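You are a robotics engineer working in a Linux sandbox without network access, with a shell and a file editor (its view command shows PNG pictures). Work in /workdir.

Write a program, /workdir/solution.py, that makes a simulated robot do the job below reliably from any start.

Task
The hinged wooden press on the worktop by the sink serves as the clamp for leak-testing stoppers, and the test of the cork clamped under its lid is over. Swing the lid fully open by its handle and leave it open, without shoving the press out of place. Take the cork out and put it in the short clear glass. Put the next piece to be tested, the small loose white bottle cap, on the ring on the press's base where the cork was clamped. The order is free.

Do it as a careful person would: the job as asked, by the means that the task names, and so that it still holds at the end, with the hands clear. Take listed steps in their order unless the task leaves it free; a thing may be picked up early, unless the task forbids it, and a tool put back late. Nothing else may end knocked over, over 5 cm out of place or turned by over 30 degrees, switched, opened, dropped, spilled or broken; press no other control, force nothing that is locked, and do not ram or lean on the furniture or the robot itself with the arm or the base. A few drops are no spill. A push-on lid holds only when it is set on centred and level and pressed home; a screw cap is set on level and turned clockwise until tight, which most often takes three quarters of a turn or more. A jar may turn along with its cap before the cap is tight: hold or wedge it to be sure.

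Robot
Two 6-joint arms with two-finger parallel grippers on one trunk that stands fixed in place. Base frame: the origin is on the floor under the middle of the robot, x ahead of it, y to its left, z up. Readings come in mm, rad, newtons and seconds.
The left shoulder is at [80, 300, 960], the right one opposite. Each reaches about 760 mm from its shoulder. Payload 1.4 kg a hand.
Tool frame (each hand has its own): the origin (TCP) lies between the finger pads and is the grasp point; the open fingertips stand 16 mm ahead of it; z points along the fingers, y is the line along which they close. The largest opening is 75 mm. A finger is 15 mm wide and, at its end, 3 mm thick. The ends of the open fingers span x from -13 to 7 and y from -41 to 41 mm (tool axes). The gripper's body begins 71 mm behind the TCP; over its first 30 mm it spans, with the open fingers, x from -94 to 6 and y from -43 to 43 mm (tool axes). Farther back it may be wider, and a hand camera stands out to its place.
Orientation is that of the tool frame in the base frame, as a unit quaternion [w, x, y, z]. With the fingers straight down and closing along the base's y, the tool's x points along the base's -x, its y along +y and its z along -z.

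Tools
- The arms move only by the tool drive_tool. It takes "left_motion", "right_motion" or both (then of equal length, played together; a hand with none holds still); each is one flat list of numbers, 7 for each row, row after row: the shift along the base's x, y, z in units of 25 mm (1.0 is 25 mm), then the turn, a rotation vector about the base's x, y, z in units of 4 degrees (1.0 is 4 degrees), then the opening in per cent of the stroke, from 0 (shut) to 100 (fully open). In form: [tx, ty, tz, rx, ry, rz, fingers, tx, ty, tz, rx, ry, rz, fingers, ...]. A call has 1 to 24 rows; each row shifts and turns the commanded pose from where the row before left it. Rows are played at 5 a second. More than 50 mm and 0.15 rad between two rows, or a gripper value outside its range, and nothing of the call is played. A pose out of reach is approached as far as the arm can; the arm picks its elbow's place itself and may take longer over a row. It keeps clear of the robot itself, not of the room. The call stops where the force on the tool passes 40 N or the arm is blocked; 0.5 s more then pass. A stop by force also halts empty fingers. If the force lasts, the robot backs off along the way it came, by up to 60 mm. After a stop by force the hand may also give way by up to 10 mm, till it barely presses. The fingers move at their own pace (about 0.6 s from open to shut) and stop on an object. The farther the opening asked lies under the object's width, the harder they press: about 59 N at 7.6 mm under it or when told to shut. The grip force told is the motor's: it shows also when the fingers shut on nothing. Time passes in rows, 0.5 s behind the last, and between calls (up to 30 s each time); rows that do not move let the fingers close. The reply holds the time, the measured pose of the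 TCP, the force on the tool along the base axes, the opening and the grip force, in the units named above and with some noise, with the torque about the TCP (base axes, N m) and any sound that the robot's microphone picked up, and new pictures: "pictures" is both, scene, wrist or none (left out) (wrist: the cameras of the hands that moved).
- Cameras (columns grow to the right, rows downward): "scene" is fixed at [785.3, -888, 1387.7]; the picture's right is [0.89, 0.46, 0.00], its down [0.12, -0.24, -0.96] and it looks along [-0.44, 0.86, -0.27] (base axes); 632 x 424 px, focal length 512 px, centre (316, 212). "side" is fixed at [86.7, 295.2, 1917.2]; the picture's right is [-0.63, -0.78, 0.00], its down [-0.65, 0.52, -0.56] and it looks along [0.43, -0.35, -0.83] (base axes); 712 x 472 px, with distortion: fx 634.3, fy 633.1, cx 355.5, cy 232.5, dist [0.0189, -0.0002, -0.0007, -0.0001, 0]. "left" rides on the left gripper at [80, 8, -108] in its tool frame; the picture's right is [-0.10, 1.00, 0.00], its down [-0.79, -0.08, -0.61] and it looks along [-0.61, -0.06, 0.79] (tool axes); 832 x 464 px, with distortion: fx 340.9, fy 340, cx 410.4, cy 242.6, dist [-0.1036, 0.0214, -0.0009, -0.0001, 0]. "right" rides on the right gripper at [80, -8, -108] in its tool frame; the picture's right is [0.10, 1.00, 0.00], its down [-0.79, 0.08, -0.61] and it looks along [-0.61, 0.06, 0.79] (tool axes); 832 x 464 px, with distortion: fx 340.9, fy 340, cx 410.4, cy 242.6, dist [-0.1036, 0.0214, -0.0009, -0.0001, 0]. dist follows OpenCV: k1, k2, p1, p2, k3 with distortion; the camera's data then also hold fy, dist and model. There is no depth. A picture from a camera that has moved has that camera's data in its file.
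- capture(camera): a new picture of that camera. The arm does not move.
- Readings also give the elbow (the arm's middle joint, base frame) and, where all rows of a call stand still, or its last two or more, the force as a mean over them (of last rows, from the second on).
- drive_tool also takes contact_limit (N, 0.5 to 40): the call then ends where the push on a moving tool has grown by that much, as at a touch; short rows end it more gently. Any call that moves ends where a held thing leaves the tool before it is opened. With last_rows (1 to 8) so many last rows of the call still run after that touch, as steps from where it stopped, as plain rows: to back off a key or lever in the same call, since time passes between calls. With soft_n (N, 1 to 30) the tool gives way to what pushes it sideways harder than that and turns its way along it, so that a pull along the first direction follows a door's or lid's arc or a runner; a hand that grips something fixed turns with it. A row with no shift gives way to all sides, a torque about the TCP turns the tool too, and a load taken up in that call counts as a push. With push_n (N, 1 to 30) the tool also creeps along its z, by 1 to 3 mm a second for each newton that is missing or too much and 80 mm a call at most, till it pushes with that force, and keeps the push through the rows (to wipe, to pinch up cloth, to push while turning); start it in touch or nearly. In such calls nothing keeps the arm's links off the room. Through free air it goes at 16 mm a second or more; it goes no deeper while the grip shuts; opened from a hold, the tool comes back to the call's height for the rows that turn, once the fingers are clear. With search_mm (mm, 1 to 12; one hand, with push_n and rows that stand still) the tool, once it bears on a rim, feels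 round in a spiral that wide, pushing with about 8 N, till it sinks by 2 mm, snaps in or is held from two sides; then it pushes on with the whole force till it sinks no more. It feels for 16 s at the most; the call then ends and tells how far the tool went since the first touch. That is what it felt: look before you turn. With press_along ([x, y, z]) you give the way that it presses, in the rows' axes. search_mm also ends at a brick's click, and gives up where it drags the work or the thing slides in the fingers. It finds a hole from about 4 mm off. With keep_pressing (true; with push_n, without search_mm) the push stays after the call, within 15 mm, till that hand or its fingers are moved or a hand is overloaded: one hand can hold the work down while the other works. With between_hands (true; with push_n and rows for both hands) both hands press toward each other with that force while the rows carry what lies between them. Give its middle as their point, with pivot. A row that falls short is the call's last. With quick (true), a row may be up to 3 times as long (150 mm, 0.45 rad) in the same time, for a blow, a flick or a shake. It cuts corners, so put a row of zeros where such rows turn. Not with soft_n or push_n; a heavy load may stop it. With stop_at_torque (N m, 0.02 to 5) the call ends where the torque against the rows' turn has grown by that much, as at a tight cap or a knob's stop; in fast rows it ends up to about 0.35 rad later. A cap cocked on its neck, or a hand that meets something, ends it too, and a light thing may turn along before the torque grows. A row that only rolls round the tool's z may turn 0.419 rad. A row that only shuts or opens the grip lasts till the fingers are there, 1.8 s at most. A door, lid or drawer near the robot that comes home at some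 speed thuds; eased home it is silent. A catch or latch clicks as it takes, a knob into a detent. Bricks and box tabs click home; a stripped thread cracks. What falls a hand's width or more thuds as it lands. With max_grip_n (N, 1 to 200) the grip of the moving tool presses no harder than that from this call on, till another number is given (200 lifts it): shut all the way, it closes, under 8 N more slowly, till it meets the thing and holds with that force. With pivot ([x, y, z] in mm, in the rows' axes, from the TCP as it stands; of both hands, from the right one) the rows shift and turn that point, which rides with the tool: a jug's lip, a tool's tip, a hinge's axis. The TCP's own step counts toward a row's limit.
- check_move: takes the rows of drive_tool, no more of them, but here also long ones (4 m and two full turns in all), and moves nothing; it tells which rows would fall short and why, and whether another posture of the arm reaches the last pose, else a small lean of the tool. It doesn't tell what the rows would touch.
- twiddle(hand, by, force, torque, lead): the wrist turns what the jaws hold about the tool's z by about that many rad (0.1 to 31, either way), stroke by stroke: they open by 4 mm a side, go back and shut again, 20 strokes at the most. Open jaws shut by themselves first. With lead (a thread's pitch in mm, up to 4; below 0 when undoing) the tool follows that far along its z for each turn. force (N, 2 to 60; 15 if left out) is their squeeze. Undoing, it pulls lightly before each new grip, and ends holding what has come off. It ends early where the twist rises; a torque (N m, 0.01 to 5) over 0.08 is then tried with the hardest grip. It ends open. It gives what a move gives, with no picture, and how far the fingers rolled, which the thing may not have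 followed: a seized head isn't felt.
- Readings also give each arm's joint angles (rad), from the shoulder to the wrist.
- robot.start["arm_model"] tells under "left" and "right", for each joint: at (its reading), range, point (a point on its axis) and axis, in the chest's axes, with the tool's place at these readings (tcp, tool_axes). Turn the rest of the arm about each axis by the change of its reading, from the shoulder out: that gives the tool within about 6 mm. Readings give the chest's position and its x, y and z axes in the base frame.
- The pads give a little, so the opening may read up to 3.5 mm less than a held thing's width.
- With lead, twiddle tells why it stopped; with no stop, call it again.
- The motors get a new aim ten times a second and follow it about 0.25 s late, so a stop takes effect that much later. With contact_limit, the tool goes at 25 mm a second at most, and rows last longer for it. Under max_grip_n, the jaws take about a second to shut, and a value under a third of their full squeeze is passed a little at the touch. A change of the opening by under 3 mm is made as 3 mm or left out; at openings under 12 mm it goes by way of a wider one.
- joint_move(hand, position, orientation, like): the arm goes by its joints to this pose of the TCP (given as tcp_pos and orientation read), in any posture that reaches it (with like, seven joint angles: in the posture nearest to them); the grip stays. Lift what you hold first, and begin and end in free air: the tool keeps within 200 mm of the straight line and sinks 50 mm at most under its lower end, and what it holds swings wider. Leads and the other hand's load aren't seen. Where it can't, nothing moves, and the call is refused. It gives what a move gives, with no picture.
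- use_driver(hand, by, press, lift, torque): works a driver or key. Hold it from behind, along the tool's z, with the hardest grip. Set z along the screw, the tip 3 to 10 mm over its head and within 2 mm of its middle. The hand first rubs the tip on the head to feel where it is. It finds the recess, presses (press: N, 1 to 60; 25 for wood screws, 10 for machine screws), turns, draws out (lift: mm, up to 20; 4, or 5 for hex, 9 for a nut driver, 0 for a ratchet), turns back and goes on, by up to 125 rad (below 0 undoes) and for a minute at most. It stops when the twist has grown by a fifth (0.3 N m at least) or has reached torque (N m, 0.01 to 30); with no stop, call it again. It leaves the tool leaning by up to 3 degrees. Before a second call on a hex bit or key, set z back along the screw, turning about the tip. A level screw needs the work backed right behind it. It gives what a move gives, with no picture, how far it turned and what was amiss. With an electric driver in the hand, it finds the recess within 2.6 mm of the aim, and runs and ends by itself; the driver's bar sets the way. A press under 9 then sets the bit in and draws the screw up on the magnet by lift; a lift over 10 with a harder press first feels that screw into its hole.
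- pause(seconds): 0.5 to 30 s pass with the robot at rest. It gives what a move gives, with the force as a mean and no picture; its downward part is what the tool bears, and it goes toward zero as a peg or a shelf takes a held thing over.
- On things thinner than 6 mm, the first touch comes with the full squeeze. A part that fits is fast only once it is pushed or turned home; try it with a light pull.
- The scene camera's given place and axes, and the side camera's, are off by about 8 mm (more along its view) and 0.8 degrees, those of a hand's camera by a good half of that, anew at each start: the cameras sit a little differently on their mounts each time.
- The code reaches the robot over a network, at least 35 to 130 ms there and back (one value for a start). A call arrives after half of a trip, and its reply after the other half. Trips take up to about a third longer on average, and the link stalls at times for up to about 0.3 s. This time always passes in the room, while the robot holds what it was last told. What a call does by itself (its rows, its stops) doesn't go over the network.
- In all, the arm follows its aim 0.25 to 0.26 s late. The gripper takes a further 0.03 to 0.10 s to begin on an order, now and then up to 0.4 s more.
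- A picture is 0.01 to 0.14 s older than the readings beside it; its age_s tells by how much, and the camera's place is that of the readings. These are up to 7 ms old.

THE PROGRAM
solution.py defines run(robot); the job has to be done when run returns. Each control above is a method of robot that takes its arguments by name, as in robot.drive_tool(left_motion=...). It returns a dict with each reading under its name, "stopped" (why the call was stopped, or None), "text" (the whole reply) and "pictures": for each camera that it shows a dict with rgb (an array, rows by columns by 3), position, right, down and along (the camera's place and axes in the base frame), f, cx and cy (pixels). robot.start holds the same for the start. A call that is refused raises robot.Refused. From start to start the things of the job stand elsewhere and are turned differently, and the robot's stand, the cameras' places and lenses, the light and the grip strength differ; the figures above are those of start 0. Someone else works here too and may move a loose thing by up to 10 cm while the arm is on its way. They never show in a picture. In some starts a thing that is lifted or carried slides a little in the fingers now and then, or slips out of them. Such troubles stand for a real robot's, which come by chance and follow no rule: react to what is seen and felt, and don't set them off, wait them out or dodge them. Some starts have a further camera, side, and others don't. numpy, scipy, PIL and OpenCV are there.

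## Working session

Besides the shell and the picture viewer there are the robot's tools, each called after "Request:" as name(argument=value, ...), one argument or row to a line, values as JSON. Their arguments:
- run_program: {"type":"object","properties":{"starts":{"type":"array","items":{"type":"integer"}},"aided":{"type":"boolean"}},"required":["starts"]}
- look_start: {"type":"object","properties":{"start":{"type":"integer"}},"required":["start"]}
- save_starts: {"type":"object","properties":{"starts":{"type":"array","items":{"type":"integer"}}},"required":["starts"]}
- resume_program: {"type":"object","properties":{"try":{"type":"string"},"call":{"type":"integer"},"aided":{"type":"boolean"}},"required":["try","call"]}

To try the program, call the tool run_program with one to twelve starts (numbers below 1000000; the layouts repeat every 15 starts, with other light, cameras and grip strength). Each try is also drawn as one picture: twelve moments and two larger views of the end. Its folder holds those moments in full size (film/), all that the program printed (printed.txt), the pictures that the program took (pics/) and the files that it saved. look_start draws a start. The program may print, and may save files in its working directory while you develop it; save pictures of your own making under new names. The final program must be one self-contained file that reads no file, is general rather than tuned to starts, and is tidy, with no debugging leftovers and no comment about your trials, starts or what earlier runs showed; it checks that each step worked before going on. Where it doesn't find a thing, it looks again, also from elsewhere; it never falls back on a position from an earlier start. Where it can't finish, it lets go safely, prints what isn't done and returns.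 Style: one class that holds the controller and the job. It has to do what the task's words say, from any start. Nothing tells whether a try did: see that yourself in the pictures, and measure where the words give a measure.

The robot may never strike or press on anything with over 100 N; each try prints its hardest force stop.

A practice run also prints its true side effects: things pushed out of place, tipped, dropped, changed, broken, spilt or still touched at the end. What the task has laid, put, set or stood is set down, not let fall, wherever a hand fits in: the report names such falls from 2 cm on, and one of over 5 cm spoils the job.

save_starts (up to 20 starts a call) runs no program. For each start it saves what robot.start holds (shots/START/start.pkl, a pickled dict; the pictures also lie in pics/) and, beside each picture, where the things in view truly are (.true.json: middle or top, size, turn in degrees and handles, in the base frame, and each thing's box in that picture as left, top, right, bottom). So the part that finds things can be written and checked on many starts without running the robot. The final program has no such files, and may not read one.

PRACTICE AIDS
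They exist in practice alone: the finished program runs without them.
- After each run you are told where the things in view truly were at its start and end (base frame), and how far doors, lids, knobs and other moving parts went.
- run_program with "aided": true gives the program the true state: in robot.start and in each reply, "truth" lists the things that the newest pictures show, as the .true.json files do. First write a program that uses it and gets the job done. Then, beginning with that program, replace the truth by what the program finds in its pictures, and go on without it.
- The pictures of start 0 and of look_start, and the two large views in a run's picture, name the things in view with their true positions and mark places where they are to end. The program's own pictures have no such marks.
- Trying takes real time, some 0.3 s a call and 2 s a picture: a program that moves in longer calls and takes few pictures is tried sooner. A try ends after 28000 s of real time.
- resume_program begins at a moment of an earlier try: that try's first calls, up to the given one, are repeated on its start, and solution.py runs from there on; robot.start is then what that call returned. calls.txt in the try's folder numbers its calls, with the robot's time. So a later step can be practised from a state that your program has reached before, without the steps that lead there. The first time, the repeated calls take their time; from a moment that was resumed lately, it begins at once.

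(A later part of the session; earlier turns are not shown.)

```bash
cd /workdir; cat src/d_job.py
```

```text
class Setback(Exception):
    """A step did not work out and may be tried again."""


class Job:
    """The controller and the job."""

    def __init__(self, robot):
        self.robot = robot
        self.reading = dict(robot.start)
        self.fixed_cameras = [name for name in robot.start["pictures"] if name not in HANDS]
        self.arms = {hand: make_arm(robot.start, hand) for hand in HANDS}
        self.command = {hand: self.read_posture(hand) for hand in HANDS}
        self.opening = dict.fromkeys(HANDS, STROKE)
        self.told_mount, self.mount, self.mount_score = {}, {}, {}
        for hand in HANDS:
            camera = make_view(robot.start["pictures"][hand]).camera
            self.told_mount[hand] = self.mount[hand] = np.linalg.inv(self.read_pose(hand)) @ camera
            self.mount_score[hand] = 0.5
            self.hand_view(hand, robot.start)
        self.working = None  # the hand that is not parked
        self.press, self.lid, self.press_lost = None, LID_ON_CORK, False
        self.places, self.hints = {}, {}  # things' poses, and where lost things were last
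        self.dead_ends = []  # places where a thing was not to be had
        self.hold = None

    # ---- moving ----

    def read_pose(self, hand):
        w, *vector = self.reading[f"{hand}_orientation"]
        return pose(Rotation.from_quat([*vector, w]).as_matrix(), self.reading[f"{hand}_tcp_pos"])

    def read_posture(self, hand):
        return posture(self.arms[hand], self.read_pose(hand))

    def tool(self, hand):
        return corrected(self.arms[hand], self.read_pose(hand))

    def drive(self, hand, commands, pace=18, **options):
        """Ease through postures at up to so many mm a row, and watch for stops and a lost load."""
        arm = self.arms[hand]
        nodes = np.vstack([self.command[hand], commands])
        shifts, turns = steps_between(forward(arm, nodes)[0])
        lengths = np.max([np.linalg.norm(shifts, axis=1) / pace, np.linalg.norm(turns, axis=1) / 7,
                          np.abs(np.diff(nodes, axis=0)).max(1) * 4 / pace], 0)
        marks = np.r_[0, np.cumsum(lengths + 1e-6)]
        calls = 1 + int(marks[-1] / 15)
        eased = (1 - np.cos(np.linspace(0, np.pi, 2 + int(1.55 * marks[-1] / calls)))) / 2
        for call in range(calls):
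            part = interp1d(marks / marks[-1], nodes, axis=0)((call + eased) / calls)
            shifts, turns = steps_between(forward(arm, part)[0])
            fingers = np.full(len(turns), 100 * self.opening[hand] / STROKE)
            rows = np.c_[shifts / 25, turns / 4, fingers].ravel().tolist()
            reply = self.robot.drive_tool(**{f"{hand}_motion": rows}, **options)
            self.reading.update(reply)
            fell_short = reply["stopped"] or any("reach" in name for name in reply)
            self.command[hand] = self.read_posture(hand) if fell_short else part[-1]
            if reply["stopped"]:
                self.reading.update(self.robot.pause(seconds=1))
            self.check_hold()
            if reply["stopped"]:
                raise Setback(f"the {hand} hand was stopped: {reply['stopped']}")

    def check_hold(self):
        if self.hold and self.reading[f"{self.hold.hand}_opening"] < self.hold.width / 2:
            lost, self.hold = self.hold, None
            self.hints[lost.thing] = self.tool(lost.hand)[:3, 3]
            raise Setback(f"the {lost.thing.name} slipped out of the fingers")

    def steer(self, hand, postures, pace=18):
        """Go through postures, telling each joint to go farther by what holds it back."""
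        arm = self.arms[hand]
        here, goals = self.read_posture(hand), postures - arm.offsets
        way = np.clip(np.diff(goals, axis=0, prepend=[here]) / 0.2, -1, 1)
        lag = self.command[hand] - here
        steady = lag - np.clip(lag, -1.4 * JOINT_PLAY, 1.4 * JOINT_PLAY)
        self.drive(hand, np.clip(goals + way * JOINT_PLAY + steady, arm.low, arm.high), pace)

    def glide(self, hand, goal, within=None):
        """Go straight to a pose; with a tolerance, make up for what the arm misses it by."""
        for _ in range(3 if within else 1):
            (shift,), (swing,) = steps_between(np.array([self.tool(hand), goal]))
            if within and np.linalg.norm(shift) < within:
                break
            left = np.linspace(1, 0, 2 + int(np.linalg.norm(shift) / 15))[1:, None]
            path = pose(turn(-left * swing) @ goal[:3, :3], goal[:3, 3] - left * shift)
            self.steer(hand, inverse(self.arms[hand], path)[0])

    def travel(self, hand, goal):
        """Go to a pose by the joints, on a curve that bulges away from what is in the way."""
        if self.working not in (None, hand):
            self.park(self.working)
        self.working, arm = hand, self.arms[hand]
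        start, end = inverse(arm, np.array([self.tool(hand), goal]))[0]
        sizes = np.linspace(0, 16, 160)
        bulges = np.random.default_rng(0).normal(size=(len(sizes), 1, 6)) * sizes[:, None, None]
        share = np.linspace(0, 1, 17)[1:, None]
        curves = start + share * (end - start) + 4 * share * (1 - share) * bulges
        curves = np.clip(curves, arm.low, arm.high)
        tight = self.tightness(hand, curves.reshape(-1, 6), STROKE, 40, 35).reshape(len(curves), -1)
        best = np.argmin(np.mean(tight ** 3, 1) + np.linalg.norm(bulges, axis=(1, 2)) / 400)
        if tight[best, 1:-2].max() >= 1:
            raise Setback(f"the {hand} hand has no free way")
        self.steer(hand, curves[best], 26 if self.hold else 40)

    def park(self, hand):
        """Draw a hand back to where it is out of the way and overlooks the worktop."""
        base = self.arms[hand].points[0]
        heading = -10 * np.sign(base[1])
        place = (*(base + about(Z, heading) @ X * 250)[:2], WORKTOP + 185)
        self.working = None
        self.opening[hand] = 0 if self.hold and self.hold.hand == hand else STROKE
        self.travel(hand, pose(leaning(heading, 36), place))
        self.working = None

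    def grip(self, hand, opening, **options):
        """Move the fingers, wait till they rest and return their opening."""
        self.opening[hand] = opening
        before = np.inf
        for _ in range(6):
            self.drive(hand, self.command[hand], **options)
            now = self.reading[f"{hand}_opening"]
            if abs(now - opening) < 1 or abs(now - before) < 0.7:
                break
            before = now
        return now

    # ---- planning ----

    def distance(self, points, lid, handled):
        """How far points are from everything known, but for what is taken or reached into."""
        gaps = [points[..., 2] - WORKTOP]
        if self.press is not None:
            gaps += [box_distance(self.press @ frame, box, points)
                     for frame, box in press_boxes(lid) if box not in handled]
        for thing, frame in self.places.items():
            if thing is GLASS:
                gaps.append(glass_distance(frame, points, hollow=GLASS in handled))
            elif thing not in handled:
                gaps.append(np.linalg.norm(points - frame[:3, 3], axis=-1) - 18)
        return np.min(gaps, 0)

    def tightness(self, hand, joints, opening, finger_room, body_room=20, lid=None, handled=()):
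        """How much of the room it should have the arm lacks in each posture; 1 is a touch."""
        lid = self.lid if lid is None else lid
        fingers, balls, radii = bulk(self.arms[hand], joints, opening)
        fingers, balls = (self.distance(points, lid, handled) for points in (fingers, balls))
        room = np.minimum(fingers.min(1) / finger_room, (balls - radii).min(1) / body_room)
        return np.maximum(1 - room, 0)

    def choose(self, hand, paths, dislike, opening, finger_room, handled=(), lid=None):
        """The path that best keeps clear of things and of the joints' limits."""
        count, length = paths.shape[:2]
        joints, slack = inverse(self.arms[hand], paths.reshape(-1, 4, 4))
        tight = self.tightness(hand, joints, opening, np.resize(finger_room, len(joints)),
                               lid=lid if lid is None else np.tile(lid, count), handled=handled)
        strain = 3 * tight ** 2 + np.maximum(1 - slack / 12, 0) ** 2
        strain[(slack < 0) | (tight >= 1)] = np.inf
        cost = strain.reshape(count, length).max(1) + dislike
        return Plan(cost.min(), hand, paths[np.argmin(cost)])

    @staticmethod
    def best(plans, purpose):
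        plan = min(plans, key=lambda plan: plan.cost)
        if np.isinf(plan.cost):
            raise Setback(f"no hand can {purpose}")
        return plan

    def plan_look(self, hand, spot, aside, height):
        side, lean, back = grid((-30, 0, 30), np.arange(20, 61, 5), (130, 170, 210, 260)).T
        heading = heading_to(self.arms[hand], spot) + aside + side
        poses = backed(pose(leaning(heading, lean), spot), back)
        too_low = np.maximum(WORKTOP + height - poses[:, 2, 3], 0)
        dislike = (side / 60) ** 2 + ((back - 190) / 150) ** 2 + lean / 60 + too_low / 10
        return self.choose(hand, poses[:, None], dislike + 0.3 * (hand != self.working), STROKE, 45)

    def plan_swing(self, hand):
        """A way to hold the handle from the side through the swing, in the press's frame."""
        angles = np.linspace(self.lid, LID_OPEN - 8, 25)
        share = np.linspace(0, 1, len(angles))
        ways = grid((-1, 1), (210, 225, 240), (-25, -15, -5, 5), (5, 15, 25, 35), (0, 10, 20, 30))
        side, radius, first, last, roll = ways.T[:, :, None]
        slant = first + (last - first) * share
        dip = roll * share - 12 * (1 - share)  # at first the wrist is held above the glass's height
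        axes = about(X, 90 - 90 * side) @ about(-Z, side * slant) @ about(X, side * dip)
        places = radius[..., None] * X + Z * (HANDLE[0][2] + HANDLE[1][2]) / 2
        swings = backed(self.press @ lid_frame(angles) @ pose(axes @ np.c_[-X, Z, Y], places), -3)
        paths = np.hstack([backed(swings[:, :1], 75), swings[:, ::3], backed(swings[:, -1:], 60)])
        lids = np.r_[self.lid, angles[::3], LID_OPEN]
        dislike = ((roll / 45) ** 2 + (first / 90) ** 2 + (last / 90) ** 2).ravel()
        plan = self.choose(hand, paths, dislike, HANDLE_OPENING, 15, [HANDLE], lids)
        chosen = np.argmin(np.abs(paths - plan.path).sum((1, 2, 3)))
        return plan._replace(path=np.linalg.inv(self.press) @ swings[chosen])

    def grasp(self, thing, axes):
        """The tool pose that takes a standing thing by its top, and a lying one low down."""
        frame = self.places[thing]
        places = frame[:3, 3] - axes @ FINGERTIP
        foot = frame[2, 3] - half_height(thing, frame)
        lowest = foot + max(3.5, thing.height * abs(frame[2, 2]) - 13.5)
        places[..., 2] = lowest - (axes @ FINGER_CORNER)[..., 2]
        return pose(axes, places)

    def plan_pick(self, hand, thing, liked_lean):
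        frame = self.places[thing]
        heading = heading_to(self.arms[hand], frame[:3, 3])
        side, lean = grid(np.arange(-120, 121, 8), np.arange(14, 67, 2)).T
        # A lying thing is taken along or across its axis; the fingers set a small skew right.
        skew = is_lying(frame) * ((heading + side - bearing(frame[:3, 2]) + 45) % 90 - 45)
        sunk = half_height(thing, frame) - self.distance(frame[:3, 3], self.lid, [thing])
        grasps = shifted(self.grasp(thing, leaning(heading + side, lean)), Z * max(sunk, 0))
        paths = backed(grasps[:, None], (70, 45, 20, 0))
        dislike = (side / 50) ** 2 + ((lean - liked_lean) / 15) ** 2 + (skew / 12) ** 2
        dislike[np.abs(skew) > 28] = np.inf
        return self.choose(hand, paths, dislike, PICK_OPENING, (20, 10, 6, 3), [thing])

    @staticmethod
    def rest_pose(hold, spot, axes):
        """The tool pose that rests the held thing on a spot."""
        carried = pose(axes) @ hold.frame
        places = spot - carried[..., :3, 3]
        places[..., 2] = np.maximum(places[..., 2] + half_height(hold.thing, carried),
                                    spot[2] + 2 - (axes @ FINGER_CORNER)[..., 2])
        return pose(axes, places)

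    def plan_set_down(self, hold, spot):
        side, lean = grid(np.arange(-40, 41, 10), np.arange(14, 67, 1)).T
        axes = leaning(heading_to(self.arms[hold.hand], spot) + side, lean)
        paths = backed(self.rest_pose(hold, spot, axes)[:, None], (60, 30, 0))
        tilt = np.degrees(np.arcsin(np.minimum(np.abs((axes @ hold.frame[:3, 2])[:, 2]), 1)))
        dislike = (side / 50) ** 2 + (np.minimum(tilt, 90 - tilt) / 10) ** 2
        return self.choose(hold.hand, paths, dislike, hold.width + 12, (20, 8, 2), [hold.thing])

    def plan_into_glass(self, hold):
        """The way in that brings the cork lowest while the fingers still fit."""
        rim = self.places[GLASS][:3, 3] + Z * GLASS.height / 2
        side, lean, ahead, depth = grid((-20, 0, 20), np.arange(17, 58, 4), np.arange(-9, 13, 3),
                                        np.arange(5, 30, 2)).T
        heading = heading_to(self.arms[hold.hand], rim) + side
        places = rim + about(Z, heading) @ X * ahead[:, None] - np.outer(depth, Z)
        goals = pose(leaning(heading, lean), places)
        above = shifted(goals, np.outer(depth + 55, Z))
        paths = np.stack([above, shifted(goals, 15 * Z), goals], 1)
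        dislike = (side / 50) ** 2 + ((goals @ hold.frame)[:, 2, 3] - WORKTOP) / 10
        return self.choose(hold.hand, paths, dislike, hold.width + 3.5, (20, 2, 2), [CORK, GLASS])

    def plan_fetch(self, hand, thing):
        """A way to take a thing such that the same hand can bring it where it belongs."""
        frame = np.linalg.inv(self.grasp(thing, leaning(0, 40))) @ self.places[thing]
        hold = Hold(hand, thing, frame, 2 * thing.foot_radius)
        if thing is CORK:
            onward = self.plan_into_glass(hold)
        else:
            onward = self.plan_set_down(hold, self.ring())
        plan = self.plan_pick(hand, thing, max(40, np.degrees(np.arccos(-onward.path[-1, 2, 2]))))
        return plan._replace(cost=plan.cost + onward.cost)

    # ---- seeing ----

    def hand_view(self, hand, reply):
        """A hand's picture, with its camera set right by where it shows the fingers."""
        view = make_view(reply["pictures"][hand])
        opening = self.reading[f"{hand}_opening"]
        view.hand = hand
        view.tool = view.read_tool = view.camera @ np.linalg.inv(self.told_mount[hand])
        if self.mount_score[hand] < 0.8 and opening > STROKE / 2:
            match = settle(view, lambda eye: finger_outline(opening), view.tool,
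                           np.array([0.3, 0.3, 0.3, 4, 4, 4, 0]))
            if match.score > self.mount_score[hand]:
                self.mount[hand] = np.linalg.inv(match.frame) @ match.view.camera
                self.mount_score[hand] = match.score
        self.set_right(view)
        mask_fingers(view, opening)
        return view
< truncated lines 275-326 >
...      for angle in angles or [self.lid]]
            match, angle = max(tried, key=lambda pair: pair[0].score)
            if match.score > SURE_PRESS or match.seen < least_seen:
                break
        if match.score < KEPT_PRESS or match.seen < least_seen:
            return None
        arm = self.arms[view.hand]
        swing = turn_between(view.camera[:3, :3], match.view.camera[:3, :3])
        learn_offsets(arm, view.tool, np.r_[WORKTOP - match.frame[2, 3], swing])
        seen = match.frame[:3, 3] + (corrected(arm, view.read_tool) - view.tool)[:3, 3]
        arm.shift[:2] += self.press[:2, 3] - seen[:2]
        self.press, self.lid = pose(match.frame[:3, :3], (*self.press[:2, 3], seen[2])), angle
        self.set_right(view)
        return match

    def watch_press(self, hand, angles=()):
        """A hand's view of the press, which has to be in sight."""
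        view = self.look(hand)
        if not self.sight_press(view, angles):
            self.press_lost = True
            raise Setback("the press is not where it was")
        return view

    def supports(self, view, thing):
        """The heights that a thing may rest on, each with a test of places in plain view there."""
        covers = [(self.press @ frame, box) for frame, box in press_boxes(self.lid)]
        if GLASS in self.places and thing is not GLASS:
            covers.append((self.places[GLASS], GLASS_BOX))

        def on_worktop(places):
            inside = np.all((places[:, :2] > WORK_AREA[0]) & (places[:, :2] < WORK_AREA[1]), 1)
            feet = places * (1, 1, 0) + Z * (WORKTOP + 10)
            beside = box_distance(self.press, BOARD, feet) > thing.foot_radius - 8
            in_view = np.all([ray_span(*cover, eye_of(view), places) > 1 for cover in covers], 0)
            return inside & beside & in_view

        def on_board(places):
            x, y, _ = to_frame(self.press, places).T
            return (x > BOARD[0][0] + 12) & (x < BOARD[1][0]) & (np.abs(y) < BOARD[1][1])

        if thing is GLASS or self.lid < 90:
            return [(WORKTOP, on_worktop)]
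        return [(WORKTOP, on_worktop), (WORKTOP + BOARD[1][2], on_board)]

    def scan(self, view, thing, may_lie=False):
        """Matches anywhere in a picture, marked down for what makes them less likely."""
        attitudes = [np.eye(3)]
        if may_lie:
            attitudes += list(about(Z, np.arange(0, 360, 24)) @ about(Y, 90))
        frames = [frame for support in self.supports(view, thing) for attitude in attitudes
                  for frame in guess_round(view, thing, attitude, *support)]
        press = trace(view, press_outline(self.lid, to_frame(self.press, eye_of(view))), self.press)
        for match in match_round(view, thing, frames):
            letdowns = sum(np.linalg.norm(match.frame[:3, 3] - end) < 20 for end in self.dead_ends)
            borrowed = max(share_along(match, thing, *press) - 0.25, 0)
            score = match.score - 0.1 * letdowns - 0.06 * is_lying(match.frame) - borrowed
            if match.seen > 0.8 and score > thing.least_score:
                yield match._replace(score=score)

    def sight(self, view, thing):
        """Bring a thing's pose up to date, near where it was or else anywhere in the picture."""
        matches = match_round(view, thing, [self.places[thing]]) if thing in self.places else []
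        if not matches or matches[0].score < thing.sure_score:
            matches += [match for match in self.scan(view, thing) if match.score > thing.sure_score]
        if not matches:
            return None
        self.places[thing] = likeliest(matches).frame
        return likeliest(matches)

    def forget(self, thing):
        """Give up a thing's place, and have the next search for it begin there."""
        frame = self.places.pop(thing)
        self.hints.setdefault(thing, frame[:3, 3])
        self.dead_ends.append(frame[:3, 3])
        return frame

    def track(self, view, thing):
        """Sight a thing that the hand is closing in on; it must still be about where it was."""
        before = self.places[thing][:3, 3]
        match = self.sight(view, thing)
        if not match:
            self.forget(thing)
            raise Setback(f"the {thing.name} is not where it was")
        if np.linalg.norm(match.frame[:3, 3] - before) > 25:
            raise Setback(f"the {thing.name} stands elsewhere")
        return match

    def locate(self, thing):
        """Search the worktop for a thing whose place is not known."""
        if thing in self.places:
            return
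        matches = []
        for spot in search_spots(self.hints.get(thing)):
            with contextlib.suppress(Setback):
                view = self.observe(self.turn_to(*spot))
                matches += self.scan(view, thing, may_lie=thing is not GLASS)
            if matches and likeliest(matches).score > thing.sure_score:
                break
        if not matches:
            raise Setback(f"the {thing.name} is not to be seen")
        self.places[thing] = likeliest(matches).frame

    def sight_hold(self, view):
        """Bring the held thing's pose in the fingers up to date."""
        thing = self.hold.thing
        match = settle(view, partial(round_outline, thing), view.tool @ self.hold.frame,
                       np.array([6, 6, 6, 3, 3, 4, 0]))
        if match.score > thing.least_score:
            in_camera = np.linalg.inv(match.view.camera) @ match.frame
            self.hold = self.hold._replace(frame=self.mount[view.hand] @ in_camera)
        return match

    def view_glass(self):
        """Look at the glass from close by, and search for it if it is no longer there."""
        for _ in range(3):
            self.locate(GLASS)
            with contextlib.suppress(Setback):
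                return self.track(self.observe(self.turn_to(self.places[GLASS][:3, 3])), GLASS)
        raise Setback("the glass is not to be seen from close by")

    def cork_in_glass(self):
        match = self.view_glass()
        floor = grid(*[np.arange(-24, 25, 2)] * 2, [GLASS_FLOOR + 11 - GLASS.height / 2])
        floor = floor[np.linalg.norm(floor[:, :2], axis=1) < 24]
        return np.mean(brownness(match.view, floor + match.frame[:3, 3]) > 0.5) > 0.2

    def ring(self):
        return to_world(self.press, RING)

    def on_ring(self, thing, within):
        if thing not in self.places:
            return False
        x, y, z = to_frame(self.press, self.places[thing][:3, 3]) - RING
        return np.hypot(x, y) < within and z > 0

    # ---- handling ----

    def swing(self, plan):
        """Take the handle with a grip light enough to slide on it, and lead the lid over."""
        hand = plan.hand
        self.opening[hand] = HANDLE_OPENING
        self.travel(hand, backed(self.press @ plan.path[0], 75))
        try:
            self.watch_press(hand)
            path = self.best([self.plan_swing(hand)], "swing the lid").path
            for back in (60, 25, 0):
                if back < 60:
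                    self.watch_press(hand)
                self.glide(hand, backed(self.press @ path[0], back))
            self.glide(hand, self.press @ path[0], within=3)
            self.grip(hand, 0, max_grip_n=HANDLE_GRIP)
            if not self.lead_handle(hand, self.press @ path):
                self.lead_handle(hand, self.press @ path[::-1])
                self.press_lost = True
                raise Setback("the lid did not come along")
            self.lid = LID_OPEN
        finally:
            self.grip(hand, 70, max_grip_n=200)  # the far finger eases the lid onto its stop
            self.glide(hand, backed(self.tool(hand), 60))

    def lead_handle(self, hand, path):
        """Follow the handle's path from where the hand is; tell whether it got to the end."""
        for _ in range(3):
            if self.reading[f"{hand}_opening"] < 10:
                break
            node = np.argmin(np.linalg.norm(path[:-1, :3, 3] - self.tool(hand)[:3, 3], axis=1))
            with contextlib.suppress(Setback):
                self.steer(hand, inverse(self.arms[hand], path[node + 1:])[0], 22)
                return True
        return False

    def pick(self, thing, plan):
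        hand, axes = plan.hand, plan.path[-1, :3, :3]
        self.opening[hand] = PICK_OPENING
        self.travel(hand, plan.path[0])
        try:
            for back in (45, 18, 0, 0):
                self.track(self.observe(hand) if back else self.look(hand), thing)
                self.glide(hand, backed(self.grasp(thing, axes), back), within=None if back else 3)
            frame = self.forget(thing)
            width = self.grip(hand, 0, max_grip_n=CARRY_GRIP)
            if not 12 < width < 38:
                self.grip(hand, PICK_OPENING)
                raise Setback(f"the fingers missed the {thing.name}")
            frame = np.linalg.inv(self.tool(hand)) @ frame
            frame[1, 3] = 0  # the fingers centre it
            self.hold, self.dead_ends = Hold(hand, thing, frame, width), []
        finally:
            self.glide(hand, backed(self.tool(hand), 70))

    def let_go(self, gap):
        hold, self.hold = self.hold, None
        self.hints[hold.thing] = self.tool(hold.hand)[:3, 3]
        self.grip(hold.hand, hold.width + gap)

    def set_down(self, on_press):
        """Rest the held thing on a spot that is given in the press's frame."""
        hand, thing, spot = self.hold.hand, self.hold.thing, to_world(self.press, on_press)
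        plan = self.best([self.plan_set_down(self.hold, spot)], "set it down there")
        self.travel(hand, plan.path[0])
        try:
            for back in (35, 14, -1):
                self.sight_hold(self.watch_press(hand))
                spot = to_world(self.press, on_press)
                goal = backed(self.rest_pose(self.hold, spot, plan.path[-1, :3, :3]), back)
                self.glide(hand, goal)
            self.glide(hand, goal, within=3)
            self.let_go(14)
            self.places[thing] = pose(place=spot + Z * thing.height / 2)
        finally:
            self.glide(hand, backed(self.tool(hand), 60))

    def lower_into_glass(self):
        hand, width = self.hold.hand, self.hold.width
        plan = self.best([self.plan_into_glass(self.hold)], "reach into the glass")
        goal = shifted(plan.path[-1], -self.places[GLASS][:3, 3])
        self.travel(hand, plan.path[0])
        try:
            for above in (plan.path[0, 2, 3] - plan.path[-1, 2, 3] - 15, 25, 10):
                view = self.look(hand)
                self.sight_hold(view)
                self.track(view, GLASS)
                self.glide(hand, shifted(goal, self.places[GLASS][:3, 3] + Z * above))
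            self.glide(hand, shifted(goal, self.places[GLASS][:3, 3]), within=2.5)
            self.let_go(3.5)
            self.grip(hand, width)  # fingers that bear on the wall would lift the glass
        finally:
            here = self.tool(hand)
            self.glide(hand, shifted(here, Z * (plan.path[0, 2, 3] - here[2, 3])))

    def fetch(self, thing):
        """Get a thing into a hand that can deliver it, if need be by way of the other hand."""
        if self.hold:
            return
        self.locate(thing)
        plan = min((self.plan_fetch(hand, thing) for hand in HANDS), key=lambda plan: plan.cost)
        if np.isfinite(plan.cost):
            self.pick(thing, plan)
            return
        plan = min((self.plan_pick(hand, thing, 40) for hand in HANDS), key=lambda plan: plan.cost)
        if np.isinf(plan.cost):
            self.forget(thing)
            raise Setback(f"no hand can take the {thing.name}")
        self.pick(thing, plan)
        self.set_down(SPARE_SPOT)
        raise Setback(f"the {thing.name} is now on the press's base, for the other hand")

    # ---- the job ----

    def survey(self):
        for hand in HANDS:
            self.park(hand)
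        self.find_press()
        for hand in HANDS:
            view = self.observe(hand)
            for thing in (GLASS, CAP):
                if thing not in self.places:
                    self.sight(view, thing)
        self.locate(GLASS)

    def open_lid(self):
        if self.lid < LID_OPEN:
            self.swing(self.best([self.plan_swing(hand) for hand in HANDS], "swing the lid"))
        self.watch_press(self.turn_to(self.ring()), (LID_ON_CORK, LID_OPEN - 12, LID_OPEN))
        if self.lid < LID_OPEN:
            raise Setback("the lid is not fully open")
        self.places[CORK] = pose(place=self.ring() + Z * CORK.height / 2)

    def move_cork(self):
        if self.hold:
            self.locate(GLASS)
        elif CORK in self.places:
            self.view_glass()
        elif self.cork_in_glass():
            return
        self.fetch(CORK)
        self.lower_into_glass()
        if not self.cork_in_glass():
            raise Setback("the cork is not in the glass")

    def move_cap(self):
        if self.on_ring(CORK, 35):
            raise Setback("the cork is still on the ring")
        if not self.hold:
            self.locate(CAP)
        if not self.on_ring(CAP, 12):
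            self.fetch(CAP)
            self.set_down(RING)
        self.track(self.watch_press(self.turn_to(self.ring())), CAP)
        if not self.on_ring(CAP, 12):
            raise Setback("the cap is not on the ring")

    def free_hands(self):
        """Put down on the worktop what could not be delivered."""
        if self.hold:
            spots = [spot for spot, _ in search_spots() if spot[0] < WORK_AREA[:, 0].mean()]
            plan = self.best([self.plan_set_down(self.hold, spot) for spot in spots], "put it down")
            self.travel(plan.hand, plan.path[0])
            self.glide(plan.hand, plan.path[-1], within=3)
            self.let_go(14)
            self.glide(plan.hand, plan.path[0])

    def withdraw(self):
        if self.working:
            self.park(self.working)

    def attempt(self, step):
        """Try a step till it works; tell whether it did."""
        self.press_lost = False
        for _ in range(ATTEMPTS):
            try:
                if self.press_lost:
                    self.find_press()
                step()
                return True
            except (Setback, self.robot.Refused) as why:
                print(f"Setback: {why}")
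        return False

    def run(self):
        opened = self.attempt(self.survey) and self.attempt(self.open_lid)
        undone = [] if opened else ["the lid is not open"]
        for step, lack in ((self.move_cork, "the cork is not in the glass"),
                           (self.move_cap, "the cap is not on the ring")):
            if not (opened and not self.hold and self.attempt(step)):
                undone.append(lack)
                self.attempt(self.free_hands)
        if not self.attempt(self.withdraw):
            undone.append("a hand is not drawn back")
        print("Not done: " + "; ".join(undone) if undone else "Done.")


def run(robot):
    Job(robot).run()
```

```bash
cd /workdir; sed -n 272,330p src/d_job.py; cat src/a_geometry.py
```

```text
        self.set_right(view)
        mask_fingers(view, opening)
        return view

    def set_right(self, view):
        """Give a hand's view the pose that follows from what is known of that arm's errors."""
        arm = self.arms[view.hand]
        view.tool = corrected(arm, view.read_tool)
        view.camera, view.unsure = view.tool @ self.mount[view.hand], tool_doubt(arm, view.tool)

    def look(self, camera):
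        reply = self.robot.capture(camera=camera)
        if camera in HANDS:
            return self.hand_view(camera, reply)
        return make_view(reply["pictures"][camera])

    def observe(self, hand):
        """A hand's view, set right by the press if that is in sight."""
        view = self.look(hand)
        if self.press is not None:
            self.sight_press(view, least_seen=0.4)
        return view

    def turn_to(self, spot, aside=0, height=125):
        """Bring a hand's camera to bear on a spot, and return that hand."""
        hands = [self.hold.hand] if self.hold else HANDS
        plans = [self.plan_look(hand, spot, aside, height) for hand in hands]
        plan = self.best(plans, "look there")
        self.opening[plan.hand] = 0 if self.hold else STROKE
        self.travel(plan.hand, plan.path[0])
        return plan.hand

    def find_press(self):
        """Find the press afresh: by the fixed cameras, which best tell its turn, else by a hand."""
        self.withdraw()
        elsewhere = ([self.turn_to(*spot, height=190)] for spot in search_spots())
        for cameras in itertools.chain([self.fixed_cameras, HANDS[:1], HANDS[1:]], elsewhere):
            views = [self.look(camera) for camera in cameras]
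            for angle in dict.fromkeys((self.lid, LID_ON_CORK, LID_OPEN)):
                matches = list(filter(None, (match_press(view, angle) for view in views)))
                if matches:
                    mean = np.average([match.frame for match in matches], 0,
                                      [match.score - FOUND_PRESS for match in matches])
                    self.press = pose(squared(mean[:3, :3]), (*mean[:2, 3], WORKTOP))
                    self.lid, self.press_lost = angle, False
                    return
        raise Setback("the press is not to be seen")

    def sight_press(self, view, angles=(), least_seen=0.25):
        """Fit the press and its lid near where they were, and learn the arm's errors from it."""
        tried = []
        for level in (6, 20):
            doubt = doubt_in(view, level, 0.3)
            tried += [(settle(view, partial(press_outline, angle), self.press, doubt), angle)
                      for angle in angles or [self.lid]]
            match, angle = max(tried, key=lambda pair: pair[0].score)
            if match.score > SURE_PRESS or match.seen < least_seen:
                break
        if match.score < KEPT_PRESS or match.seen < least_seen:
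"""Swing the press open, move its cork into the glass and set the white cap on the ring.

Things are found by laying their outlines over the pictures. Lengths are in mm, angles in
degrees, and poses are 4 x 4 matrices in the robot's base frame.
"""
import contextlib
import copy
import itertools
from collections import namedtuple
from functools import partial
from types import SimpleNamespace

import cv2
import numpy as np
from scipy.interpolate import interp1d
from scipy.spatial.transform import Rotation

X, Y, Z = np.eye(3)
HANDS = ("left", "right")
WORKTOP = 920.0
WORK_AREA = np.array([(295, -620), (760, 620)])

# The press's frame lies on the worktop under the middle of the hinge, x towards the handle.
# The lid's frame lies in the hinge. A box is (low corner, high corner, radius of its edges).
BOARD = ((24, -59, 0), (282, 59, 28), 2)
BRACKET = (((-16, -60, 0), (26.5, 60, 35), 2), ((-16, 61, 0), (27, 69, 56), 3),
           ((-16, -69, 0), (27, -61, 56), 3))
LID = ((3, -59.5, 1), (171, 59.5, 21.5), 2)
HANDLE = ((167, -13, 4.5), (290, 13, 21.5), 3)
HINGE = np.array([0.0, 0.0, 36.0])
RING, RING_RADIUS = np.array([92.0, 0.0, 28.0]), 42.0
SPARE_SPOT = np.array([190.0, 0.0, 28.0])
LID_ON_CORK, LID_OPEN = 14.5, 112.0

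# A match's score is the share of an outline that meets edges in the picture.
KEPT_PRESS, FOUND_PRESS, SURE_PRESS = 0.47, 0.55, 0.68

# Round things have their frame in the middle, z along the axis.
Round = namedtuple("Round", "name foot_radius top_radius height least_score sure_score")
CORK = Round("cork", 12.0, 10.0, 30.0, 0.58, 0.72)
CAP = Round("cap", 16.0, 16.0, 16.0, 0.5, 0.7)
GLASS = Round("glass", 31.0, 34.5, 75.0, 0.42, 0.63)
GLASS_BOX, GLASS_FLOOR = ((-30, -30, -38), (30, 30, 38), 0), 9.0

# The two edges of a finger that its camera sees: tool x, y outward from the pad, tool z.
FINGER_FRONT = np.array([(5.5, 0, 16), (5.5, 2.9, 15.8), (5.2, 4.7, 5), (4.8, 7.5, -8),
                         (5.5, 11.8, -22), (5.2, 18.5, -36), (6.5, 22.1, -50)])
FINGER_BACK = np.array([(-8.9, 0.6, 15), (-17, 0.5, 5), (-27.9, 1, -8), (-41.7, 2, -22),
                        (-52.9, 2.5, -36)])
FINGERTIP, FINGER_CORNER = np.array([-2.0, 0.0, 12.0]), FINGER_FRONT[0]
STROKE, PICK_OPENING, HANDLE_OPENING = 75.0, 60.0, 46.0
JOINT_PLAY = np.array([0.17, 0.65, 0.5, 0.45, 0.3, 0.25])  # what friction holds each back by
HANDLE_GRIP, CARRY_GRIP = 4, 20  # newtons
ATTEMPTS = 7

# What an outline looks like: any step, wood against something else, a thin line, a dark inside.
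STEP, WOOD, LINE, DARK = range(4)

Outline = namedtuple("Outline", "points tangents outward kinds")
Match = namedtuple("Match", "frame view score seen")
Plan = namedtuple("Plan", "cost hand path")
Hold = namedtuple("Hold", "hand thing frame width")


# ---- geometry ----

def unit(v):
    return v / np.maximum(np.linalg.norm(v, axis=-1, keepdims=True), 1e-9)


def turn(degrees):
    """The matrix of a rotation vector, or a stack of them."""
    flat = Rotation.from_rotvec(np.reshape(degrees, (-1, 3)), degrees=True)
    return flat.as_matrix().reshape(np.shape(degrees) + (3,))


def about(axis, degrees):
    return turn(np.multiply.outer(degrees, axis))


def turn_between(start, end):
    """The rotation vector that takes one set of axes to another."""
    return Rotation.from_matrix(end @ np.swapaxes(start, -1, -2)).as_rotvec(degrees=True)


def squared(axes):
    """The true rotation nearest to rounded axes."""
    return Rotation.from_matrix(axes).as_matrix()


def bearing(vector):
    return np.degrees(np.arctan2(vector[..., 1], vector[..., 0]))


def pose(axes=np.eye(3), place=(0, 0, 0)):
    matrix = np.zeros(np.broadcast_shapes(np.shape(axes)[:-2], np.shape(place)[:-1]) + (4, 4))
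    matrix[..., :3, :3], matrix[..., :3, 3], matrix[..., 3, 3] = axes, place, 1
    return matrix


def shifted(frame, by):
    return pose(frame[..., :3, :3], frame[..., :3, 3] + by)


def backed(tool, distance):
    """Tool poses drawn back along their fingers."""
    return tool @ pose(place=np.multiply.outer(distance, -Z))


def steps_between(poses):
    """The shifts and the turns that lead from each pose to the next."""
    return np.diff(poses[:, :3, 3], axis=0), turn_between(poses[:-1, :3, :3], poses[1:, :3, :3])


def to_world(frame, points):
    """Points of a frame in the base frame; a stack of frames gives a stack of point sets."""
    place = frame[:3, 3] if frame.ndim == 2 else frame[..., None, :3, 3]
    return points @ np.swapaxes(frame[..., :3, :3], -1, -2) + place


def to_frame(frame, points):
    return to_world(np.linalg.inv(frame), points)


def grid(*axes):
    return np.stack(np.meshgrid(*axes, indexing="ij"), -1).reshape(-1, len(axes)).astype(float)


def search_spots(hint=None):
    """Spots on the worktop to look at, each with a side to look from; a hint comes first."""
    spots = grid((430, 620), (250, -250, 80, -80, 420, -420), [WORKTOP])
    if hint is None:
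        return [(spot, 0) for spot in spots]
    spots = sorted(spots, key=lambda spot: np.linalg.norm(spot - hint))
    return [(np.r_[hint[:2], WORKTOP], side) for side in (0, 70, -70)] + [(s, 0) for s in spots]


def leaning(heading, lean):
    """Tool axes with the fingers leaning from straight down towards a heading."""
    return about(Z, heading) @ about(-Y, lean) @ np.diag([-1.0, 1.0, -1.0])


def lid_frame(angle):
    return pose(about(-Y, angle), HINGE)


def press_boxes(angle):
    """The press's parts, each as (its frame in the press's, box)."""
    return ([(pose(), box) for box in (BOARD, *BRACKET)]
            + [(lid_frame(angle), box) for box in (LID, HANDLE)])


def box_distance(frame, box, points):
    low, high = np.array(box[0]), np.array(box[1])
    beyond = np.abs(to_frame(frame, points) - (low + high) / 2) - (high - low) / 2
    return np.linalg.norm(np.maximum(beyond, 0), axis=-1) + np.minimum(beyond.max(-1), 0)


def glass_distance(frame, points, hollow):
    """How far points are from the glass: hollow to reach into, else solid and with a margin."""
    x, y, z = np.moveaxis(points - frame[:3, 3], -1, 0)
    radius = np.interp(z / GLASS.height, (-0.5, 0.5), (GLASS.foot_radius, GLASS.top_radius))
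    outside = np.maximum(np.hypot(x, y) - radius, -radius * hollow)
    return np.hypot(outside, np.maximum(z - GLASS.height / 2, 0)) - (4 if hollow else 14)


def half_height(thing, frame):
    """How far a round thing reaches below its middle."""
    upright = np.minimum(np.abs(frame[..., 2, 2]), 1)
    return upright * thing.height / 2 + np.sqrt(1 - upright ** 2) * thing.foot_radius


def is_lying(frame):
    return abs(frame[2, 2]) < 0.7


def ray_span(frame, box, eye, points):
    """Where the rays from the eye enter a box, with 1 at the points; infinite for a miss."""
    eye = to_frame(frame, eye)
    rays = to_frame(frame, points) - eye + 1e-9
    low, high = (np.array(box[0]) + 0.5 - eye) / rays, (np.array(box[1]) - 0.5 - eye) / rays
    enter, leave = np.minimum(low, high).max(-1), np.maximum(low, high).min(-1)
    return np.where(leave > np.maximum(enter, 0), enter, np.inf)


# ---- outlines ----

def join(outlines):
    return Outline(*(np.concatenate(field) for field in zip(*outlines)))


def select(outline, which):
    return Outline(*(field[which] for field in outline))


def thinned(outline, count):
    return select(outline, slice(None, None, 1 + len(outline.kinds) // count))


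def segment(start, end, outward, kind, spacing):
    count = max(2, round(np.linalg.norm(end - start) / spacing))
    shares = (np.arange(count)[:, None] + 0.5) / count
    return Outline(start + (end - start) * shares, np.tile(unit(end - start), (count, 1)),
                   np.tile(outward, (count, 1)), np.full(count, kind))


def circle(centre, radius, kind, count):
    angles = np.arange(count) * 2 * np.pi / count
    outward = np.c_[np.cos(angles), np.sin(angles), np.zeros(count)]
    return Outline(centre + radius * outward, np.cross(Z, outward), outward, np.full(count, kind))


def box_outline(frame, box, eye):
    """The edges of a rounded box that face the eye."""
    radius, axes = box[2], frame[:3, :3].T
    core = np.array([np.add(box[0], radius), np.subtract(box[1], radius)], float)
    pieces = []
    for along, first, second in itertools.product(range(3), (0, 1), (0, 1)):
        a, b = (along + 1) % 3, (along + 2) % 3
        ends = core.copy()
        ends[:, a], ends[:, b] = core[first, a], core[second, b]
        ends = to_world(frame, ends)
        faces = np.array([axes[a] * (2 * first - 1), axes[b] * (2 * second - 1)])
        seen = np.sum(faces @ (eye - ends[0]) > radius)
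        if not seen:
            continue
        outward = unit(faces.sum(0))
        if seen == 1:
            grazing = unit(np.cross(axes[along], eye - ends[0]))
            outward = grazing * np.sign(grazing @ outward)
        pieces.append(segment(*(ends + radius * outward), outward, WOOD if seen == 1 else STEP, 7))
    return join(pieces or [select(circle(Z, 1, STEP, 1), [])])


def press_outline(angle, eye):
    boxes = press_boxes(angle)
    parts = [box_outline(frame, box, eye) for frame, box in boxes]
    parts.append(circle(RING, RING_RADIUS, LINE, 40))
    owner = np.concatenate([np.full(len(part.kinds), i) for i, part in enumerate(parts)])
    outline = join(parts)
    spans = np.array([np.where(owner == i, np.inf, ray_span(frame, box, eye, outline.points))
                      for i, (frame, box) in enumerate(boxes)]).min(0)
    outline.kinds[(outline.kinds == WOOD) & np.isfinite(spans)] = STEP
    return select(outline, spans > 1)


def round_outline(thing, eye):
    """What the eye sees of a round thing; of the clear glass that is its rim."""
    top = Z * thing.height / 2
    if thing is GLASS:
        return circle(top, thing.top_radius, LINE, 48)
    pieces = []
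    for centre, radius in ((top, thing.top_radius), (-top, thing.foot_radius)):
        rim = circle(centre, radius, STEP, 32)
        wall_seen = np.sum(rim.outward * (eye - rim.points), 1) > 0
        pieces.append(select(rim, wall_seen | ((eye - centre) @ centre > 0)))
    spread = np.degrees(np.arccos(thing.foot_radius / max(np.hypot(*eye[:2]), thing.foot_radius)))
    for side in (-1, 1):
        outward = about(Z, bearing(eye) + side * spread) @ X
        pieces.append(segment(outward * thing.foot_radius - top, outward * thing.top_radius + top,
                              outward, STEP, 2.5))
    return join(pieces)


def finger_outline(opening):
    pieces = []
    for side in (-1, 1):
        for edge, outward in ((FINGER_FRONT, (0, side, 0.5)), (FINGER_BACK, (0, -side, 0))):
            line = (edge + Y * opening / 2) * (1, side, 1)
            pieces += [segment(a, b, np.array(outward, float), DARK, 1 if a[2] == 16 else 3)
                       for a, b in zip(line, line[1:])]
    return join(pieces)
```

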